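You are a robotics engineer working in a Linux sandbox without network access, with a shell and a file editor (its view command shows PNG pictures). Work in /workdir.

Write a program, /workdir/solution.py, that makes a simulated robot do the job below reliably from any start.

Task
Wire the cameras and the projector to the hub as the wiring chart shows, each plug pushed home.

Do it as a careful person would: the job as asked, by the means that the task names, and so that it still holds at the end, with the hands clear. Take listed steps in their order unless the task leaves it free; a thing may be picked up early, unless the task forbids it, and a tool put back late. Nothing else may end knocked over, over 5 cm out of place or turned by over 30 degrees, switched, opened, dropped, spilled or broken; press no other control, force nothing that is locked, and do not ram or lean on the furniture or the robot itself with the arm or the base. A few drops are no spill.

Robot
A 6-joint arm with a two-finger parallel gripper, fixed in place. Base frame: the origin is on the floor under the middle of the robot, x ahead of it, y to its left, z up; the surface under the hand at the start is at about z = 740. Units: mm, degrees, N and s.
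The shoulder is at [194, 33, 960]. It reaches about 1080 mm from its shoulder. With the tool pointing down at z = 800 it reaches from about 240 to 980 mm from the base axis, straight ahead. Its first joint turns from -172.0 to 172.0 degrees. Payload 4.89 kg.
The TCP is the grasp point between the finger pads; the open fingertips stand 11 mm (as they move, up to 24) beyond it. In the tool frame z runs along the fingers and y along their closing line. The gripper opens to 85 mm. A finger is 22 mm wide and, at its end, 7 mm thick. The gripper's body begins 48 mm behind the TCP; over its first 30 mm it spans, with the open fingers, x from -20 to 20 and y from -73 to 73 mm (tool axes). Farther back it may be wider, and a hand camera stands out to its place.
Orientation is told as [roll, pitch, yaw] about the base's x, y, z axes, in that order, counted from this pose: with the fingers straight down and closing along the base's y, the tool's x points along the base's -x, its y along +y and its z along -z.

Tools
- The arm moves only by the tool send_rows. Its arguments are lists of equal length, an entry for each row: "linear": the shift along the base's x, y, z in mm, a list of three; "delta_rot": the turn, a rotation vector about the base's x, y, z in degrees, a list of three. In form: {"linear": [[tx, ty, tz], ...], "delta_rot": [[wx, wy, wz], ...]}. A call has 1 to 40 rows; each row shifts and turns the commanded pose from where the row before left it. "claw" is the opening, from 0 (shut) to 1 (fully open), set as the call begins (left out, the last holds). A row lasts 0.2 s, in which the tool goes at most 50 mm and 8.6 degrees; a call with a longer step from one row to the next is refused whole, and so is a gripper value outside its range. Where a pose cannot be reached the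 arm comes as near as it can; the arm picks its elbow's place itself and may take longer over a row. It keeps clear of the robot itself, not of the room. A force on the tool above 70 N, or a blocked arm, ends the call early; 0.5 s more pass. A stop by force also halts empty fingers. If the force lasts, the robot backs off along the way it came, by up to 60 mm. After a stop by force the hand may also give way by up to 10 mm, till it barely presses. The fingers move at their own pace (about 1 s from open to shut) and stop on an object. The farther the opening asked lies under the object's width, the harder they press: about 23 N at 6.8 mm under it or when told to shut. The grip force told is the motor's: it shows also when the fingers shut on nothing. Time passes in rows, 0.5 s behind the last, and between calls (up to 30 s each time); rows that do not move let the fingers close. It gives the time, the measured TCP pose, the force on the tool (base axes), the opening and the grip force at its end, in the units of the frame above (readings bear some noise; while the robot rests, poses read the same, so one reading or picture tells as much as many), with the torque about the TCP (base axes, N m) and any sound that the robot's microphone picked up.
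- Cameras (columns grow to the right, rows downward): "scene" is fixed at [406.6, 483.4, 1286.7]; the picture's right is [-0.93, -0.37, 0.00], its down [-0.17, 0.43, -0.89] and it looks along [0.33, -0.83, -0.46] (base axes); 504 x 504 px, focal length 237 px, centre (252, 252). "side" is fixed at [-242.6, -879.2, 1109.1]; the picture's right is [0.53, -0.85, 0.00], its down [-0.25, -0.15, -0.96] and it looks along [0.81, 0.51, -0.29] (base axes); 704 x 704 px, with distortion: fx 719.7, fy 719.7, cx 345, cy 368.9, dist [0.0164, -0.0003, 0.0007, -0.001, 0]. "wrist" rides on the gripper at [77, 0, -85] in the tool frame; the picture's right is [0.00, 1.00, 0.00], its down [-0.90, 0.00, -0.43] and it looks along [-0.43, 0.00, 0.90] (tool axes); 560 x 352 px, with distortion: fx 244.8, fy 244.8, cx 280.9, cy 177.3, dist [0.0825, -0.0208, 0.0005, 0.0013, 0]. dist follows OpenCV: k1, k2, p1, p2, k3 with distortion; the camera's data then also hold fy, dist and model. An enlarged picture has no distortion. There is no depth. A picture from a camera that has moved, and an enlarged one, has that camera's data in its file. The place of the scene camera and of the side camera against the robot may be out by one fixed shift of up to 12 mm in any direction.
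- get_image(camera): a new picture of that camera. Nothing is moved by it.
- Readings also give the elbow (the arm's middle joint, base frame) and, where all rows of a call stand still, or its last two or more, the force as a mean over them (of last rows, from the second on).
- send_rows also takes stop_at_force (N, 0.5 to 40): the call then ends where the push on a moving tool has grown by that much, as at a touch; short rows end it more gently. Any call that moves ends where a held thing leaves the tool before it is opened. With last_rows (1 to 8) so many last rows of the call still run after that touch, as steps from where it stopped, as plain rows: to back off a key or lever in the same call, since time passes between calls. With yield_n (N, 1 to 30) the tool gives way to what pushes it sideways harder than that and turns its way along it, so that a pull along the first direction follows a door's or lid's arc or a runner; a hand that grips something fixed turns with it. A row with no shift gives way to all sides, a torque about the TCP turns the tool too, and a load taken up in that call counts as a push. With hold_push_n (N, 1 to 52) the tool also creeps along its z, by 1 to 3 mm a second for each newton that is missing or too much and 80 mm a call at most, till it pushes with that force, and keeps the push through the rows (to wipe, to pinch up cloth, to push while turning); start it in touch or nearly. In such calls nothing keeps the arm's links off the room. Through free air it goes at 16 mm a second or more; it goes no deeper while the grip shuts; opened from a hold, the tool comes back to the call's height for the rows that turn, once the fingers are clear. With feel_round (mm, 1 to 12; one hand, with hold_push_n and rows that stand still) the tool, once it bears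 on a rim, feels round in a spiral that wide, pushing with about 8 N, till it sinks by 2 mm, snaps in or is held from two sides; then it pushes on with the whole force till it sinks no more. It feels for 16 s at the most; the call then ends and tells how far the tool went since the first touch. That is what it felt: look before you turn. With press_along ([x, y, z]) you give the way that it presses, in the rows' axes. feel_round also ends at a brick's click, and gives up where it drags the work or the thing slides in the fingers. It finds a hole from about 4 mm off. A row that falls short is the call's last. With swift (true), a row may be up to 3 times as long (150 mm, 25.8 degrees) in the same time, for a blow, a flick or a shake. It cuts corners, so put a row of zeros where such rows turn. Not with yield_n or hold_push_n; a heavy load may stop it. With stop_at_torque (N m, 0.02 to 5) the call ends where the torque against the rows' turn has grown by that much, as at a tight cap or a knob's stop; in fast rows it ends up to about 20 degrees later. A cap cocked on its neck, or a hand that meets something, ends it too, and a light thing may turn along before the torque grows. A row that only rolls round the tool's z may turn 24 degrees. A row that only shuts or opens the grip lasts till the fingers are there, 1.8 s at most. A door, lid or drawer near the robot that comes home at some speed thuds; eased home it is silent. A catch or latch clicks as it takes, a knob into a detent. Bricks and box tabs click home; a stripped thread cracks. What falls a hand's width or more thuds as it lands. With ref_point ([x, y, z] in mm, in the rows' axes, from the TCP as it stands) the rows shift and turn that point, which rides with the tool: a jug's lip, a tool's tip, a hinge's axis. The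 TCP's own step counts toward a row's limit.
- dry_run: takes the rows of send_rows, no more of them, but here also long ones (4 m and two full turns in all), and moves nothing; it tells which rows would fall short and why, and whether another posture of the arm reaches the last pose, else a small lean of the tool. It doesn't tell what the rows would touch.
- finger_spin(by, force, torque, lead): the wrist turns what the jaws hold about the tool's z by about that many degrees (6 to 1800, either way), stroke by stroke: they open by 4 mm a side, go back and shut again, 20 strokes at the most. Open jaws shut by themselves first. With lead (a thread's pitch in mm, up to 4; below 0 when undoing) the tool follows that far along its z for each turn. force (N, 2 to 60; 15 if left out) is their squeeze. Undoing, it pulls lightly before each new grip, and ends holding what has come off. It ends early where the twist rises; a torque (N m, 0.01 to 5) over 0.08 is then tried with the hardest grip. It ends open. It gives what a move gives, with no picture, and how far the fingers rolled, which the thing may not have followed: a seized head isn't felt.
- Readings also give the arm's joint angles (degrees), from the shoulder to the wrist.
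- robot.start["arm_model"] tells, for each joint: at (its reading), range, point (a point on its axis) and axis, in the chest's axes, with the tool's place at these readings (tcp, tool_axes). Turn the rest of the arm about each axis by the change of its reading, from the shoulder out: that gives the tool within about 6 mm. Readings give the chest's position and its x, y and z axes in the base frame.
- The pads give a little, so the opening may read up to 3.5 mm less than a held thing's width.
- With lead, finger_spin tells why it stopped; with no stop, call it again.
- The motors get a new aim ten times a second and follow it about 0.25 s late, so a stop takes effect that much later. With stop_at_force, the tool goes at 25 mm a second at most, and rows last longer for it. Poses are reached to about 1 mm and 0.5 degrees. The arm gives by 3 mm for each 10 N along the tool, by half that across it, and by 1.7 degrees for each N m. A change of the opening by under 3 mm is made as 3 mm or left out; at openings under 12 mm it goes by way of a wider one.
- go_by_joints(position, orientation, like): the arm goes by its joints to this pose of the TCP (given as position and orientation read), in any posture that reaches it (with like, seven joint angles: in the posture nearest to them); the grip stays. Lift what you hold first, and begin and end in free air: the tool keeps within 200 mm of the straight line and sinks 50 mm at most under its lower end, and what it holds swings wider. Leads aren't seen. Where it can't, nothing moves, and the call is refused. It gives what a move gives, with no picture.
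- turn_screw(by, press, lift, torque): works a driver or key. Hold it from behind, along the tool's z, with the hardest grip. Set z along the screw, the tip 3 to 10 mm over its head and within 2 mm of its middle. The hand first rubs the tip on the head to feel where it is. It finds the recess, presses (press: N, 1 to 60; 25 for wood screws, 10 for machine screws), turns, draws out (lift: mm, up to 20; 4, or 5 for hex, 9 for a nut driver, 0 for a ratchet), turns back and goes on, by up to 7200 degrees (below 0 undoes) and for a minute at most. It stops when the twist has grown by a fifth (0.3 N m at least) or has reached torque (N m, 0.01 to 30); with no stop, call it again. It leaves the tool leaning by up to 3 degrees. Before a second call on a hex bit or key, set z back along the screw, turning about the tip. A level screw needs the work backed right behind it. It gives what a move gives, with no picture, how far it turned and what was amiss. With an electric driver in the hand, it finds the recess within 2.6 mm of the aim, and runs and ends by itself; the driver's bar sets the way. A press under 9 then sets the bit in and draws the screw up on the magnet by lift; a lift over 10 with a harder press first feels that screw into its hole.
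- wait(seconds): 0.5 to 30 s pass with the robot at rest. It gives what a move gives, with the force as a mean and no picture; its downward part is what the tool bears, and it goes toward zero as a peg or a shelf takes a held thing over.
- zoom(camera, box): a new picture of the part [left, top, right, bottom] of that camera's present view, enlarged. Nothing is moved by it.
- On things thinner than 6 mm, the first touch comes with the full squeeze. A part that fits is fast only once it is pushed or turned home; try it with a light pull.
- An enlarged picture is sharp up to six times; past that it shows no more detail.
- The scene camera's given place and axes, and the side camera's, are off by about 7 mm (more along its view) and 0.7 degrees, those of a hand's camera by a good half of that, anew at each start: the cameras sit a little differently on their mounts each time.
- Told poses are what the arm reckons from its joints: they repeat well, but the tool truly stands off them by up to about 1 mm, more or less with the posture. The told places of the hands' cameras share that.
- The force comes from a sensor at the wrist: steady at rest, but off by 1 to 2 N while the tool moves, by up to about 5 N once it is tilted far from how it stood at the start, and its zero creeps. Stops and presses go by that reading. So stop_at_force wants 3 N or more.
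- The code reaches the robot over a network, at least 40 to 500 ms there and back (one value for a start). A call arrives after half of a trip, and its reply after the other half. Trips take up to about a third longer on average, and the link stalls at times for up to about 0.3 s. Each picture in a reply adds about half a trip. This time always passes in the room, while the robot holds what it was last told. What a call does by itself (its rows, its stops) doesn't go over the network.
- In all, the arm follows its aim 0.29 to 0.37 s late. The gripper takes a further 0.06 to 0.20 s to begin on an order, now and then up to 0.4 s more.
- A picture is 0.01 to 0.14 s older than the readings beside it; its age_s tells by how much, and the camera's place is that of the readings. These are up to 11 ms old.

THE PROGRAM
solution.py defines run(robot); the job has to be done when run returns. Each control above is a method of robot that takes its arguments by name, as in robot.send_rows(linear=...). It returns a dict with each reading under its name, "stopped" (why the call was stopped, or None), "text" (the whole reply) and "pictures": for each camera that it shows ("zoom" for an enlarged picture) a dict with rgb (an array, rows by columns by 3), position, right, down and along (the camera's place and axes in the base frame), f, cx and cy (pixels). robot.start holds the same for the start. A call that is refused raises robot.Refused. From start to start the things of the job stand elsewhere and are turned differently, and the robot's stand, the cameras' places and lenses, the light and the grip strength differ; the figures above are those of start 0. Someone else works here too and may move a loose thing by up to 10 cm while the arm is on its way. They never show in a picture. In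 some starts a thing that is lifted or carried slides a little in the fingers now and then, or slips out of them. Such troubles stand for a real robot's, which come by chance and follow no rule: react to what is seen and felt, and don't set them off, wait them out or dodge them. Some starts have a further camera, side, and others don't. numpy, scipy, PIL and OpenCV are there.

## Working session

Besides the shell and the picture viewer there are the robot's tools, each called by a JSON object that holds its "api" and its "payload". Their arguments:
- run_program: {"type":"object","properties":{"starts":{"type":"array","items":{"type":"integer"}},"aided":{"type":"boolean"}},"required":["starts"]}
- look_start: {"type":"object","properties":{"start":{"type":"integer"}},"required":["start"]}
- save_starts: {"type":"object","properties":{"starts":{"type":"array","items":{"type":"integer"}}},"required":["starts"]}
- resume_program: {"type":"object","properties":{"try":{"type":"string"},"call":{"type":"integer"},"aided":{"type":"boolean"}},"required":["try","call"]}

Start 0 reads:
time_s: 0.0
position: [323.6, -504.6, 1048.8]
orientation: [0.0, 0.0, 0.0]
contact_force: [0.0, 0.0, 0.0]
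torque: [0.0, 0.0, 0.0]
grip_width: 85.3
grip_force: 0.0
joint angles: [-76.0, 9.7, 0.0, 93.4, 103.0, 90.0, -76.0]
elbow: [84.1, -67.8, 1378.9]
chest position: [0.2, 0.2, 960.1]
chest axes: [[1.0, 0.0, 0.0], [0.0, 1.0, 0.0], [0.0, 0.0, 1.0]]
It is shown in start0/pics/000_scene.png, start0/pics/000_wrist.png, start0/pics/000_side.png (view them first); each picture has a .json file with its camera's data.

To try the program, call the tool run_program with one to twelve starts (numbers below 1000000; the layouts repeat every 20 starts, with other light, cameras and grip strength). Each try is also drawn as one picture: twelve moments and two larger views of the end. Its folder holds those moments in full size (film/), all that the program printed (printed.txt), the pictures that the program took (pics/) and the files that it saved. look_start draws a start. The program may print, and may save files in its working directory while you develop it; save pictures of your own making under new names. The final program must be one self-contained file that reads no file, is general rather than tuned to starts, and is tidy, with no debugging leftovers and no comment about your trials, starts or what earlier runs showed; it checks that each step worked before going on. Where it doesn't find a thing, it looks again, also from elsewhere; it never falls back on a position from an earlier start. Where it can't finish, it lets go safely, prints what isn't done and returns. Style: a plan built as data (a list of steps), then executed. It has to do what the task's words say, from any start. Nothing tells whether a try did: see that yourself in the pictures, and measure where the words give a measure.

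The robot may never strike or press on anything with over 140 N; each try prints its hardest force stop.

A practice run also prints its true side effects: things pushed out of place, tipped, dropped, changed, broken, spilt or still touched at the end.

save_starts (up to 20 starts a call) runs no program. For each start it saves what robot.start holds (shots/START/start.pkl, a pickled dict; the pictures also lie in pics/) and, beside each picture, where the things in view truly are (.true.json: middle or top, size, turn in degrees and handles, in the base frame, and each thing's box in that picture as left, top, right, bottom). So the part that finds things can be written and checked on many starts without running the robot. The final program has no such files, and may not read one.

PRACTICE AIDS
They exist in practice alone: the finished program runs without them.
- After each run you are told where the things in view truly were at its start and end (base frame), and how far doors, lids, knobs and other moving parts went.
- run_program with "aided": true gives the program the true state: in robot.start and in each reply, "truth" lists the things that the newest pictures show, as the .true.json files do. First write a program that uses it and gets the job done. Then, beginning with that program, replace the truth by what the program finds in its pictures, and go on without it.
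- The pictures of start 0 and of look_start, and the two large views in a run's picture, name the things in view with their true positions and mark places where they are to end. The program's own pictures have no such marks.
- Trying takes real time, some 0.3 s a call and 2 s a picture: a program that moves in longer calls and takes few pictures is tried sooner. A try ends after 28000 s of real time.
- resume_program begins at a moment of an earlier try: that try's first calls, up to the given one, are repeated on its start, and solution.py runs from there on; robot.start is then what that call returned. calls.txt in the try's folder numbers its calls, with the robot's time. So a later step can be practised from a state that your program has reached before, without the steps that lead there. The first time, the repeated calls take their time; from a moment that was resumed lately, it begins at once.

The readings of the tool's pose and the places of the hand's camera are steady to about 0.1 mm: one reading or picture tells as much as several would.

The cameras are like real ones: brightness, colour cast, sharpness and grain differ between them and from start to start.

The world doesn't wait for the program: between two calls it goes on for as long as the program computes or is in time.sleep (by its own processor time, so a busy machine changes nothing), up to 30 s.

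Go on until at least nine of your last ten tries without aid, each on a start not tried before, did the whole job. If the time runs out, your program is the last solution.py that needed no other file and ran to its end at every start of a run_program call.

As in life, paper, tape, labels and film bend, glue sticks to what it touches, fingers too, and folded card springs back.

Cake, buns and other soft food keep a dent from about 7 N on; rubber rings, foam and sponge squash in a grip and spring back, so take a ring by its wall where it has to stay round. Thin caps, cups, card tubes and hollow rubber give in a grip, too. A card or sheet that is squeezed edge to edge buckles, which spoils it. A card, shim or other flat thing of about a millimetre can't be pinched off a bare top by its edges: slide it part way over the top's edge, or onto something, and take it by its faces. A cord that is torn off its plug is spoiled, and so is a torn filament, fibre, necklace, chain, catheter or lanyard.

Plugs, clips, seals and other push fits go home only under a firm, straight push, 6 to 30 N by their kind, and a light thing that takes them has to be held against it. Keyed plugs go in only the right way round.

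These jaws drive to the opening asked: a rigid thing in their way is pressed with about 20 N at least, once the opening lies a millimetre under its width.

```bash
cd /workdir; ls -laR . | head -50; for f in start0/pics/*.json; do echo $f; cat $f; echo; done; nproc; free -g; python3 -c "import cv2, numpy, scipy; print(cv2.__version__, numpy.__version__, scipy.__version__)"
```

```text
.:
total 16
drwxr-xr-x  4 agent agent 4096 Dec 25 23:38 .
drwxr-xr-x 22 root  root  4096 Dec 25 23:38 ..
drwxr-xr-x  2 agent agent 4096 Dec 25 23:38 pics
drwxr-xr-x  3 agent agent 4096 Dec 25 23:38 start0

./pics:
total 8
drwxr-xr-x 2 agent agent 4096 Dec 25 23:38 .
drwxr-xr-x 4 agent agent 4096 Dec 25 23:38 ..

./start0:
total 12
drwxr-xr-x 3 agent agent 4096 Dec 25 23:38 .
drwxr-xr-x 4 agent agent 4096 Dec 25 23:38 ..
drwxr-xr-x 2 agent agent 4096 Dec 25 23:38 pics

./start0/pics:
total 1396
drwxr-xr-x 2 agent agent   4096 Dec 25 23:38 .
drwxr-xr-x 3 agent agent   4096 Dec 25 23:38 ..
-rw-r--r-- 1 agent agent    197 Jan  1  1970 000_scene.json
-rw-r--r-- 1 agent agent 399057 Jan  1  1970 000_scene.png
-rw-r--r-- 1 agent agent    276 Jan  1  1970 000_side.json
-rw-r--r-- 1 agent agent 709254 Jan  1  1970 000_side.png
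-rw-r--r-- 1 agent agent    271 Jan  1  1970 000_wrist.json
-rw-r--r-- 1 agent agent 293802 Jan  1  1970 000_wrist.png
start0/pics/000_scene.json
{"position": [406.6, 483.4, 1286.7], "right": [-0.9296, -0.3685, 0.0], "down": [-0.1696, 0.4277, -0.8879], "along": [0.3272, -0.8254, -0.4601], "f": 236.9, "cx": 252.0, "cy": 252.0, "age_s": 0.025}
start0/pics/000_side.json
{"position": [-242.6, -879.2, 1109.1], "right": [0.5297, -0.8482, 0.0], "down": [-0.2481, -0.1549, -0.9563], "along": [0.8111, 0.5065, -0.2924], "f": 719.7, "cx": 345.0, "cy": 368.9, "fy": 719.7, "dist": [0.0164, -0.0003, 0.0007, -0.001, 0], "model": "radial", "age_s": 0.037}
start0/pics/000_wrist.json
{"position": [246.4, -504.1, 1133.2], "right": [-0.0001, 1.0, 0.0004], "down": [0.9024, -0.0001, 0.431], "along": [0.431, 0.0004, -0.9024], "f": 244.8, "cx": 280.9, "cy": 177.3, "fy": 244.8, "dist": [0.0825, -0.0208, 0.0005, 0.0013, 0], "model": "radial", "age_s": 0.053}
2
               total        used        free      shared  buff/cache   available
Mem:               3           0           3           0           0           3
Swap:              0           0           0
4.12.0 2.3.5 1.16.1
```

View /workdir/start0/pics/000_scene.png

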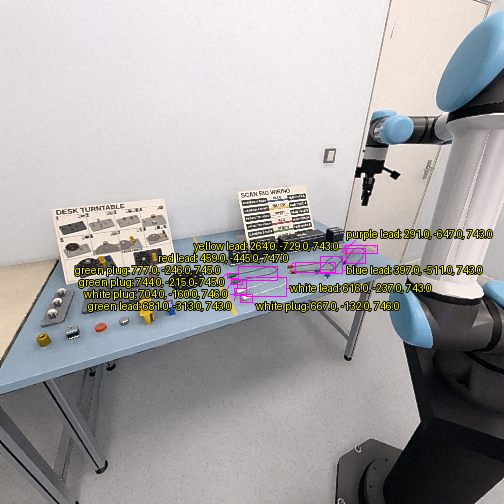

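View /workdir/start0/pics/000_wrist.png

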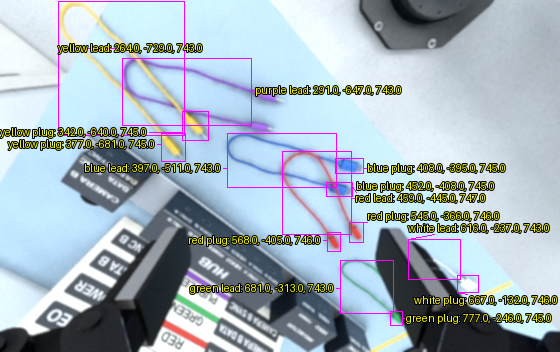

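View /workdir/start0/pics/000_side.png

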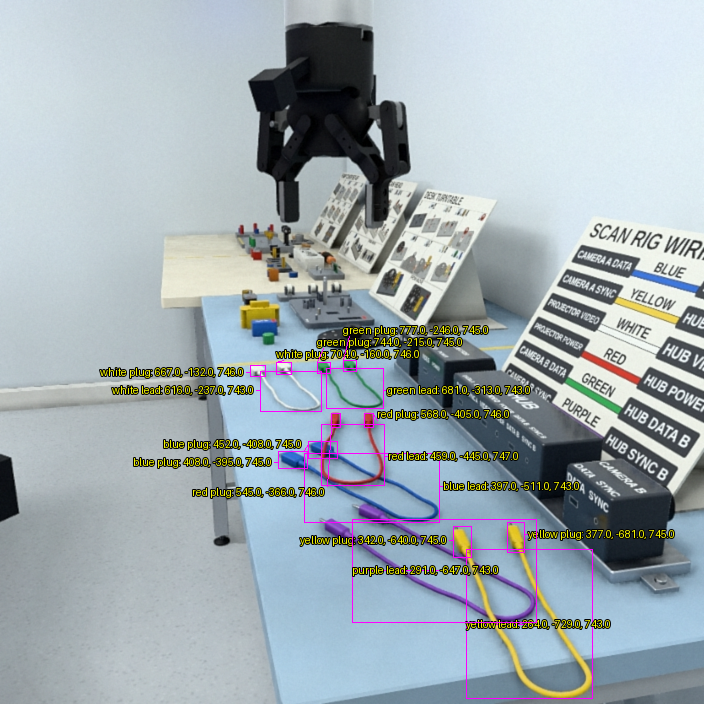

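{"api": "save_starts", "payload": {"starts": [0,1,2,3,4,5,6,7,8,9,10,11,12,13,14,15,16,17,18,19]}}

```text
shots/0: start.pkl, pics/000_scene.true.json, pics/000_wrist.true.json, pics/000_side.true.json
shots/1: start.pkl, pics/000_scene.true.json, pics/000_wrist.true.json, pics/000_side.true.json
shots/2: start.pkl, pics/000_scene.true.json, pics/000_wrist.true.json, pics/000_side.true.json
shots/3: start.pkl, pics/000_scene.true.json, pics/000_wrist.true.json, pics/000_side.true.json
shots/4: start.pkl, pics/000_scene.true.json, pics/000_wrist.true.json, pics/000_side.true.json
shots/5: start.pkl, pics/000_scene.true.json, pics/000_wrist.true.json, pics/000_side.true.json
shots/6: start.pkl, pics/000_scene.true.json, pics/000_wrist.true.json, pics/000_side.true.json
shots/7: start.pkl, pics/000_scene.true.json, pics/000_wrist.true.json, pics/000_side.true.json
shots/8: start.pkl, pics/000_scene.true.json, pics/000_wrist.true.json, pics/000_side.true.json
shots/9: start.pkl, pics/000_scene.true.json, pics/000_wrist.true.json, pics/000_side.true.json
shots/10: start.pkl, pics/000_scene.true.json, pics/000_wrist.true.json, pics/000_side.true.json
shots/11: start.pkl, pics/000_scene.true.json, pics/000_wrist.true.json, pics/000_side.true.json
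shots/12: start.pkl, pics/000_scene.true.json, pics/000_wrist.true.json, pics/000_side.true.json
shots/13: start.pkl, pics/000_scene.true.json, pics/000_wrist.true.json, pics/000_side.true.json
shots/14: start.pkl, pics/000_scene.true.json, pics/000_wrist.true.json, pics/000_side.true.json
shots/15: start.pkl, pics/000_scene.true.json, pics/000_wrist.true.json, pics/000_side.true.json
shots/16: start.pkl, pics/000_scene.true.json, pics/000_wrist.true.json, pics/000_side.true.json
shots/17: start.pkl, pics/000_scene.true.json, pics/000_wrist.true.json, pics/000_side.true.json
shots/18: start.pkl, pics/000_scene.true.json, pics/000_wrist.true.json, pics/000_side.true.json
shots/19: start.pkl, pics/000_scene.true.json, pics/000_wrist.true.json, pics/000_side.true.json
```

```bash
cd /workdir; ls -la shots/0 shots/0/pics; cat shots/0/pics/000_side.true.json; echo; python3 -c "
import pickle
d=pickle.load(open('shots/0/start.pkl','rb'))
for k,v in d.items():
    if k!='pictures': print(k,':',v)
for k,v in d['pictures'].items():
    print(k,{a:(b if a!='rgb' else b.shape) for a,b in v.items()})
"
```

```text
shots/0:
total 2792
drwxr-xr-x  3 agent agent    4096 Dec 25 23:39 .
drwxr-xr-x 22 agent agent    4096 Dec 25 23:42 ..
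drwxr-xr-x  2 agent agent    4096 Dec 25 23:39 pics
-rw-r--r--  1 agent agent 2843517 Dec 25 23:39 start.pkl

shots/0/pics:
total 1400
drwxr-xr-x 2 agent agent   4096 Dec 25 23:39 .
drwxr-xr-x 3 agent agent   4096 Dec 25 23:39 ..
-rw-r--r-- 1 agent agent    197 Jan  1  1970 000_scene.json
-rw-r--r-- 1 agent agent 405743 Jan  1  1970 000_scene.png
-rw-r--r-- 1 agent agent   2830 Jan  1  1970 000_scene.true.json
-rw-r--r-- 1 agent agent    276 Jan  1  1970 000_side.json
-rw-r--r-- 1 agent agent 710555 Jan  1  1970 000_side.png
-rw-r--r-- 1 agent agent   3004 Jan  1  1970 000_side.true.json
-rw-r--r-- 1 agent agent    271 Jan  1  1970 000_wrist.json
-rw-r--r-- 1 agent agent 276797 Jan  1  1970 000_wrist.png
-rw-r--r-- 1 agent agent   2942 Jan  1  1970 000_wrist.true.json
{"time_s": 0.0, "things": [{"name": "blue lead", "centre": [397.0, -511.0, 743.0], "corners": [[402.0, -415.0, 745.0], [361.0, -584.0, 742.0], [393.0, -591.0, 742.0], [446.0, -428.0, 745.0]], "top_z": 746.0, "box": [304, 453, 439, 522]}, {"name": "blue plug", "centre": [408.0, -395.0, 745.0], "size": [17.0, 11.0, 46.0], "yaw": -16.0, "tilt": 90, "foot_top_z": [740.0, 751.0], "box": [278, 451, 307, 468]}, {"name": "blue plug", "centre": [452.0, -408.0, 745.0], "size": [17.0, 11.0, 46.0], "yaw": -16.0, "tilt": 90, "foot_top_z": [740.0, 751.0], "box": [308, 441, 337, 458]}, {"name": "yellow lead", "centre": [264.0, -729.0, 743.0], "corners": [[191.0, -763.0, 741.0], [215.0, -791.0, 741.0], [357.0, -693.0, 745.0], [323.0, -654.0, 745.0]], "top_z": 746.0, "box": [466, 549, 592, 698]}, {"name": "yellow plug", "centre": [342.0, -640.0, 745.0], "size": [11.0, 11.0, 51.0], "yaw": -53.0, "tilt": 90, "foot_top_z": [740.0, 751.0], "box": [453, 526, 471, 557]}, {"name": "yellow plug", "centre": [377.0, -681.0, 745.0], "size":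 [11.0, 11.0, 51.0], "yaw": -59.0, "tilt": 90, "foot_top_z": [740.0, 751.0], "box": [507, 522, 524, 552]}, {"name": "white lead", "centre": [616.0, -237.0, 743.0], "corners": [[654.0, -149.0, 746.0], [559.0, -287.0, 742.0], [583.0, -310.0, 742.0], [691.0, -176.0, 746.0]], "top_z": 747.0, "box": [260, 371, 321, 411]}, {"name": "white plug", "centre": [667.0, -132.0, 746.0], "size": [20.0, 12.0, 46.0], "yaw": -37.0, "tilt": 90, "foot_top_z": [740.0, 752.0], "box": [250, 365, 265, 376]}, {"name": "white plug", "centre": [704.0, -160.0, 746.0], "size": [20.0, 12.0, 46.0], "yaw": -37.0, "tilt": 90, "foot_top_z": [740.0, 752.0], "box": [276, 362, 291, 374]}, {"name": "red lead", "centre": [459.0, -445.0, 747.0], "corners": [[387.0, -457.0, 747.0], [410.0, -503.0, 746.0], [550.0, -416.0, 746.0], [526.0, -377.0, 746.0]], "top_z": 753.0, "box": [321, 424, 384, 485]}, {"name": "red plug", "centre": [545.0, -366.0, 746.0], "size": [12.0, 12.0, 46.0], "yaw": -59.0, "tilt": 90, "foot_top_z": [740.0, 752.0], "box": [331, 413, 340, 427]}, {"name": "red plug", "centre": [568.0, -405.0, 746.0], "size": [12.0, 12.0, 46.0], "yaw": -59.0, "tilt": 90, "foot_top_z": [740.0, 752.0], "box": [364, 413, 373, 427]}, {"name": "green lead", "centre": [681.0, -313.0, 743.0], "corners": [[729.0, -230.0, 745.0], [619.0, -357.0, 742.0], [641.0, -382.0, 742.0], [763.0, -262.0, 745.0]], "top_z": 746.0, "box": [326, 368, 383, 408]}, {"name": "green plug", "centre": [744.0, -215.0, 745.0], "size": [17.0, 11.0, 46.0], "yaw": -44.0, "tilt": 90, "foot_top_z": [740.0, 751.0], "box": [317, 362, 330, 373]}, {"name": "green plug", "centre": [777.0, -246.0, 745.0], "size": [17.0, 11.0, 46.0], "yaw": -44.0, "tilt": 90, "foot_top_z": [740.0, 751.0], "box": [343, 360, 356, 371]}, {"name": "purple lead", "centre": [291.0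, -647.0, 743.0], "corners": [[290.0, -549.0, 745.0], [254.0, -717.0, 742.0], [290.0, -727.0, 742.0], [338.0, -562.0, 745.0]], "top_z": 746.0, "box": [352, 519, 536, 622]}]}
stopped : None
text : time_s: 0.0
position: [323.6, -504.6, 1048.8]
orientation: [0.0, 0.0, 0.0]
contact_force: [0.0, 0.0, 0.0]
torque: [0.0, 0.0, 0.0]
grip_width: 85.3
grip_force: 0.0
joint angles: [-76.0, 9.7, 0.0, 93.4, 103.0, 90.0, -76.0]
elbow: [84.1, -67.8, 1378.9]
chest position: [0.2, 0.2, 960.1]
chest axes: [[1.0, 0.0, 0.0], [0.0, 1.0, 0.0], [0.0, 0.0, 1.0]]
time_s : 0.0
position : [323.6, -504.6, 1048.8]
orientation : [0.0, 0.0, 0.0]
contact_force : [0.0, 0.0, 0.0]
torque : [0.0, 0.0, 0.0]
grip_width : 85.3
grip_force : 0.0
joint angles : [-76.0, 9.7, 0.0, 93.4, 103.0, 90.0, -76.0]
elbow : [84.1, -67.8, 1378.9]
chest position : [0.2, 0.2, 960.1]
chest axes : [[1.0, 0.0, 0.0], [0.0, 1.0, 0.0], [0.0, 0.0, 1.0]]
arm_model : {'at': [-76.03, 9.66, 0.0, 93.36, 103.03, 90.01, -76.02], 'range': [[-170.0, 170.0], [-95.0, 112.0], [0.0, 0.0], [2.0, 164.0], [-66.0, 273.0], [-170.0, 170.0], [-175.0, 175.0]], 'point': [[60.0, 0.0, 0.0], [193.9, 33.3, 0.0], [193.9, 33.3, 0.0], [84.0, -67.5, 419.0], [176.2, -438.2, 330.6], [299.5, -407.5, 330.6], [323.6, -504.5, 230.6]], 'axis': [[0.0, 0.0, 1.0], [0.9704, 0.2414, 0.0], [0.0, 0.0, 0.0], [0.9704, 0.2414, 0.0], [-0.9704, -0.2414, 0.0], [-0.2414, 0.9704, 0.0], [-0.0002, -0.0001, -1.0]], 'slides': [False, False, False, False, False, False, False], 'tcp': [323.6, -504.6, 88.6], 'tool_axes': [[-1.0, 0.0001, 0.0002], [0.0001, 1.0, -0.0001], [-0.0002, -0.0001, -1.0]]}
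scene {'position': array([ 406.6,  483.4, 1286.7]), 'right': array([-0.9296, -0.3685,  0.    ]), 'down': array([-0.1696,  0.4277, -0.8879]), 'along': array([ 0.3272, -0.8254, -0.4601]), 'f': 236.9, 'cx': 252.0, 'cy': 252.0, 'age_s': 0.025, 'rgb': (504, 504, 3)}
wrist {'position': array([ 246.4, -504.1, 1133.2]), 'right': array([-1.e-04,  1.e+00,  4.e-04]), 'down': array([ 9.024e-01, -1.000e-04,  4.310e-01]), 'along': array([ 4.310e-01,  4.000e-04, -9.024e-01]), 'f': 244.8, 'cx': 280.9, 'cy': 177.3, 'fy': 244.8, 'dist': array([ 0.0825, -0.0208,  0.0005,  0.0013,  0.    ]), 'model': 'radial', 'age_s': 0.053, 'rgb': (352, 560, 3)}
side {'position': array([-242.6, -879.2, 1109.1]), 'right': array([ 0.5297, -0.8482,  0.    ]), 'down': array([-0.2481, -0.1549, -0.9563]), 'along': array([ 0.8111,  0.5065, -0.2924]), 'f': 719.7, 'cx': 345.0, 'cy': 368.9, 'fy': 719.7, 'dist': array([ 0.0164, -0.0003,  0.0007, -0.001 ,  0.    ]), 'model': 'radial', 'age_s': 0.037, 'rgb': (704, 704, 3)}
```

```bash
cd /workdir; python3 -c "
import pickle,numpy as np,cv2
for s in range(20):
    d=pickle.load(open(f'shots/{s}/start.pkl','rb'))
    print(s,d['position'],d['orientation'],d['joint angles'] if 'joint angles' in d else '',[(k,v['rgb'].shape[:2],round(v['f']),v['position']) for k,v in d['pictures'].items()])
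for cam,sz in (('wrist',(560,352)),('scene',(504,504)),('side',(500,500))):
    ims=[]
    for s in range(20):
        d=pickle.load(open(f'shots/{s}/start.pkl','rb'))
        im=d['pictures'][cam]['rgb'] if cam in d['pictures'] else np.zeros((10,10,3),np.uint8)
        im=cv2.resize(im,sz).copy(); cv2.putText(im,str(s),(5,25),0,1,(255,0,0),2); ims.append(im)
    for h in range(2):
        sub=ims[h*12:h*12+12]
        while len(sub)%4: sub.append(np.zeros_like(ims[0]))
        m=np.vstack([np.hstack(sub[i:i+4]) for i in range(0,len(sub),4)])
        cv2.imwrite(f'pics/all_{cam}_{h}.png',m[:,:,::-1])
"; pip list 2>/dev/null; which tesseract gcc g++; fc-list | head
```

```text
0 [323.6, -504.6, 1048.8] [0.0, 0.0, 0.0] [-76.0, 9.7, 0.0, 93.4, 103.0, 90.0, -76.0] [('scene', (504, 504), 237, array([ 406.6,  483.4, 1286.7])), ('wrist', (352, 560), 245, array([ 246.4, -504.1, 1133.2])), ('side', (704, 704), 720, array([-242.6, -879.2, 1109.1]))]
1 [322.3, -393.8, 1067.0] [0.1, -0.1, -0.1] [-72.8, -4.1, 0.0, 105.1, 100.9, 89.9, -72.7] [('scene', (504, 504), 246, array([ 395.2,  485.6, 1442.7])), ('wrist', (352, 560), 245, array([ 245.2, -393.6, 1151.5])), ('side', (704, 704), 579, array([-293. , -449.8, 1525. ]))]
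2 [305.0, -470.9, 1096.7] [0.0, 0.0, 0.0] [-77.1, 3.3, 0.0, 93.4, 96.7, 90.0, -77.1] [('scene', (504, 504), 200, array([ 402.4,  480.2, 1293. ])), ('wrist', (352, 560), 245, array([ 228.7, -471. , 1181.3])), ('side', (704, 704), 563, array([ 293.9, -460. , 1802.8]))]
3 [106.7, -483.3, 1081.5] [-0.1, -0.1, 0.0] [-100.5, -2.8, 0.0, 101.8, 99.0, 89.9, -100.6] [('scene', (504, 504), 192, array([ 395.5, -646.7, 1436.6])), ('wrist', (352, 560), 245, array([  29.6, -483. , 1166.1])), ('side', (704, 704), 738, array([-217.2, -843.6, 1155.7]))]
4 [296.2, -460.4, 1112.9] [0.0, 0.1, 0.0] [-77.8, 1.2, 0.0, 93.2, 94.3, 90.0, -77.9] [('scene', (504, 504), 211, array([ 401.9,  634.2, 1443.6])), ('wrist', (352, 560), 245, array([ 219. , -460.1, 1197.6])), ('side', (704, 704), 794, array([ 754.7,  336.9, 1214. ]))]
5 [533.2, -185.0, 1080.7] [0.0, 0.0, 0.0] [-36.6, 0.4, 0.0, 98.7, 99.1, 90.0, -36.6] [('scene', (504, 504), 206, array([  62.1, -500.1, 1439.9])), ('wrist', (352, 560), 245, array([ 456.2, -185.2, 1165.3])), ('side', (704, 704), 634, array([ 534.8, -145.2, 1782.6]))]
6 [381.6, -336.4, 1123.1] [0.0, 0.0, 0.0] [-63.0, -6.2, 0.0, 98.7, 92.5, 90.0, -63.1] [('scene', (504, 504), 228, array([ 404.9,  483. , 1446.2])), ('wrist', (352, 560), 245, array([ 305.3, -336.6, 1207.8])), ('side', (704, 704), 698, array([-319.5, -506.6, 1480.3]))]
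7 [-27.9, -576.7, 1028.1] [0.0, 0.0, 0.0] [-111.9, 12.3, 0.0, 93.3, 105.5, 90.0, -111.9] [('scene', (504, 504), 234, array([ 396.4, -644.7, 1436.9])), ('wrist', (352, 560), 245, array([-104.2, -576.3, 1112.7])), ('side', (704, 704), 642, array([  77.6, -630.3, 1754.2]))]
8 [452.7, -84.3, 1044.7] [0.0, 0.1, 0.0] [-31.6, -14.1, 0.0, 116.7, 102.5, 90.0, -31.6] [('scene', (504, 504), 169, array([  58.6, -498.9, 1277.8])), ('wrist', (352, 560), 245, array([ 376.1,  -84.5, 1129.7])), ('side', (704, 704), 795, array([-333.6, -773.7, 1293.5]))]
9 [407.6, -328.8, 1053.1] [0.0, 0.0, 0.0] [-59.7, -3.0, 0.0, 106.2, 103.2, 90.0, -59.7] [('scene', (504, 504), 254, array([ 396.6,  630.8, 1290.8])), ('wrist', (352, 560), 245, array([ 330.9, -329. , 1137.5])), ('side', (704, 704), 707, array([ 883.5,  133.2, 1185.6]))]
10 [571.6, -170.8, 1059.2] [0.0, 0.1, -0.1] [-32.8, 5.3, 0.0, 96.7, 101.9, 90.0, -32.7] [('scene', (504, 504), 192, array([  59.6, -500.4, 1438.2])), ('wrist', (352, 560), 245, array([ 495.1, -170.5, 1144.1])), ('side', (704, 704), 689, array([   8.6, -429.7, 1732.2]))]
11 [521.5, -146.8, 1058.2] [0.0, 0.0, 0.0] [-33.7, -2.4, 0.0, 104.8, 102.5, 90.0, -33.7] [('scene', (504, 504), 236, array([ 398.4,  483.5, 1284.5])), ('wrist', (352, 560), 245, array([ 444.4, -146.5, 1142.8])), ('side', (704, 704), 770, array([ 312.1, -307.8, 1764.6]))]
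12 [559.3, -39.4, 1046.1] [-0.1, -0.1, 0.0] [-20.0, 0.4, 0.0, 104.0, 104.5, 90.1, -20.0] [('scene', (504, 504), 214, array([ 402.9,  480.4, 1292.3])), ('wrist', (352, 560), 245, array([ 483. ,  -39.3, 1130.4])), ('side', (704, 704), 594, array([ 200.9, -507.7, 1746. ]))]
13 [364.5, -413.2, 1116.6] [0.0, 0.0, 0.0] [-68.7, 0.6, 0.0, 93.3, 93.9, 90.0, -68.8] [('scene', (504, 504), 195, array([  63.9, -646.8, 1281.7])), ('wrist', (352, 560), 245, array([ 288. , -412.9, 1201.3])), ('side', (704, 704), 672, array([ 581.4, -312.6, 1786.8]))]
14 [482.9, -62.7, 1052.4] [0.0, 0.0, 0.0] [-26.7, -10.4, 0.0, 112.7, 102.3, 90.0, -26.7] [('scene', (504, 504), 253, array([ 221.4,  480.5, 1291.3])), ('wrist', (352, 560), 245, array([ 406.6,  -62.6, 1137.2])), ('side', (704, 704), 761, array([ 838.5,  265.8, 1177.8]))]
15 [455.0, -266.5, 1100.5] [0.0, 0.0, 0.0] [-50.3, -4.4, 0.0, 100.4, 96.0, 90.0, -50.3] [('scene', (504, 504), 169, array([ 226.5, -500.4, 1276.9])), ('wrist', (352, 560), 245, array([ 378.5, -266.2, 1185.2])), ('side', (704, 704), 580, array([ 378.8, -331.1, 1794.6]))]
16 [431.4, -107.8, 1082.5] [0.0, 0.0, -0.1] [-36.4, -17.3, 0.0, 113.3, 96.0, 90.0, -36.4] [('scene', (504, 504), 188, array([  58.3, -643.9, 1438.6])), ('wrist', (352, 560), 245, array([ 355.2, -108. , 1167.2])), ('side', (704, 704), 674, array([ 298.7, -516.2, 1801.1]))]
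17 [527.7, -353.1, 1031.3] [0.1, 0.0, 0.0] [-50.3, 12.5, 0.0, 92.5, 104.9, 90.0, -50.3] [('scene', (504, 504), 188, array([ 230.6, -502.7, 1279. ])), ('wrist', (352, 560), 245, array([ 450.4, -353. , 1116.4])), ('side', (704, 704), 671, array([ 567.8, -615.7, 1785.2]))]
18 [154.5, -452.4, 1112.6] [0.0, 0.0, 0.0] [-95.1, -6.6, 0.0, 100.6, 94.0, 90.0, -95.1] [('scene', (504, 504), 201, array([ 400.9,  482.5, 1285.8])), ('wrist', (352, 560), 245, array([  77.7, -452.4, 1197. ])), ('side', (704, 704), 618, array([ 284.5, -536.5, 1749.8]))]
19 [-151.3, -761.3, 994.3] [-0.1, 0.1, 0.0] [-115.3, 42.6, 0.0, 52.7, 95.4, 90.0, -115.3] [('scene', (504, 504), 169, array([ 392.9, -649. , 1437.2])), ('wrist', (352, 560), 245, array([-228.3, -760.7, 1079.2])), ('side', (704, 704), 752, array([  41.7, -428.9, 1862.1]))]which: no tesseract in (/usr/local/sbin:/usr/local/bin:/usr/sbin:/usr/bin:/sbin:/bin)
which: no gcc in (/usr/local/sbin:/usr/local/bin:/usr/sbin:/usr/bin:/sbin:/bin)
which: no g++ in (/usr/local/sbin:/usr/local/bin:/usr/sbin:/usr/bin:/sbin:/bin)
bash: fc-list: command not found
```

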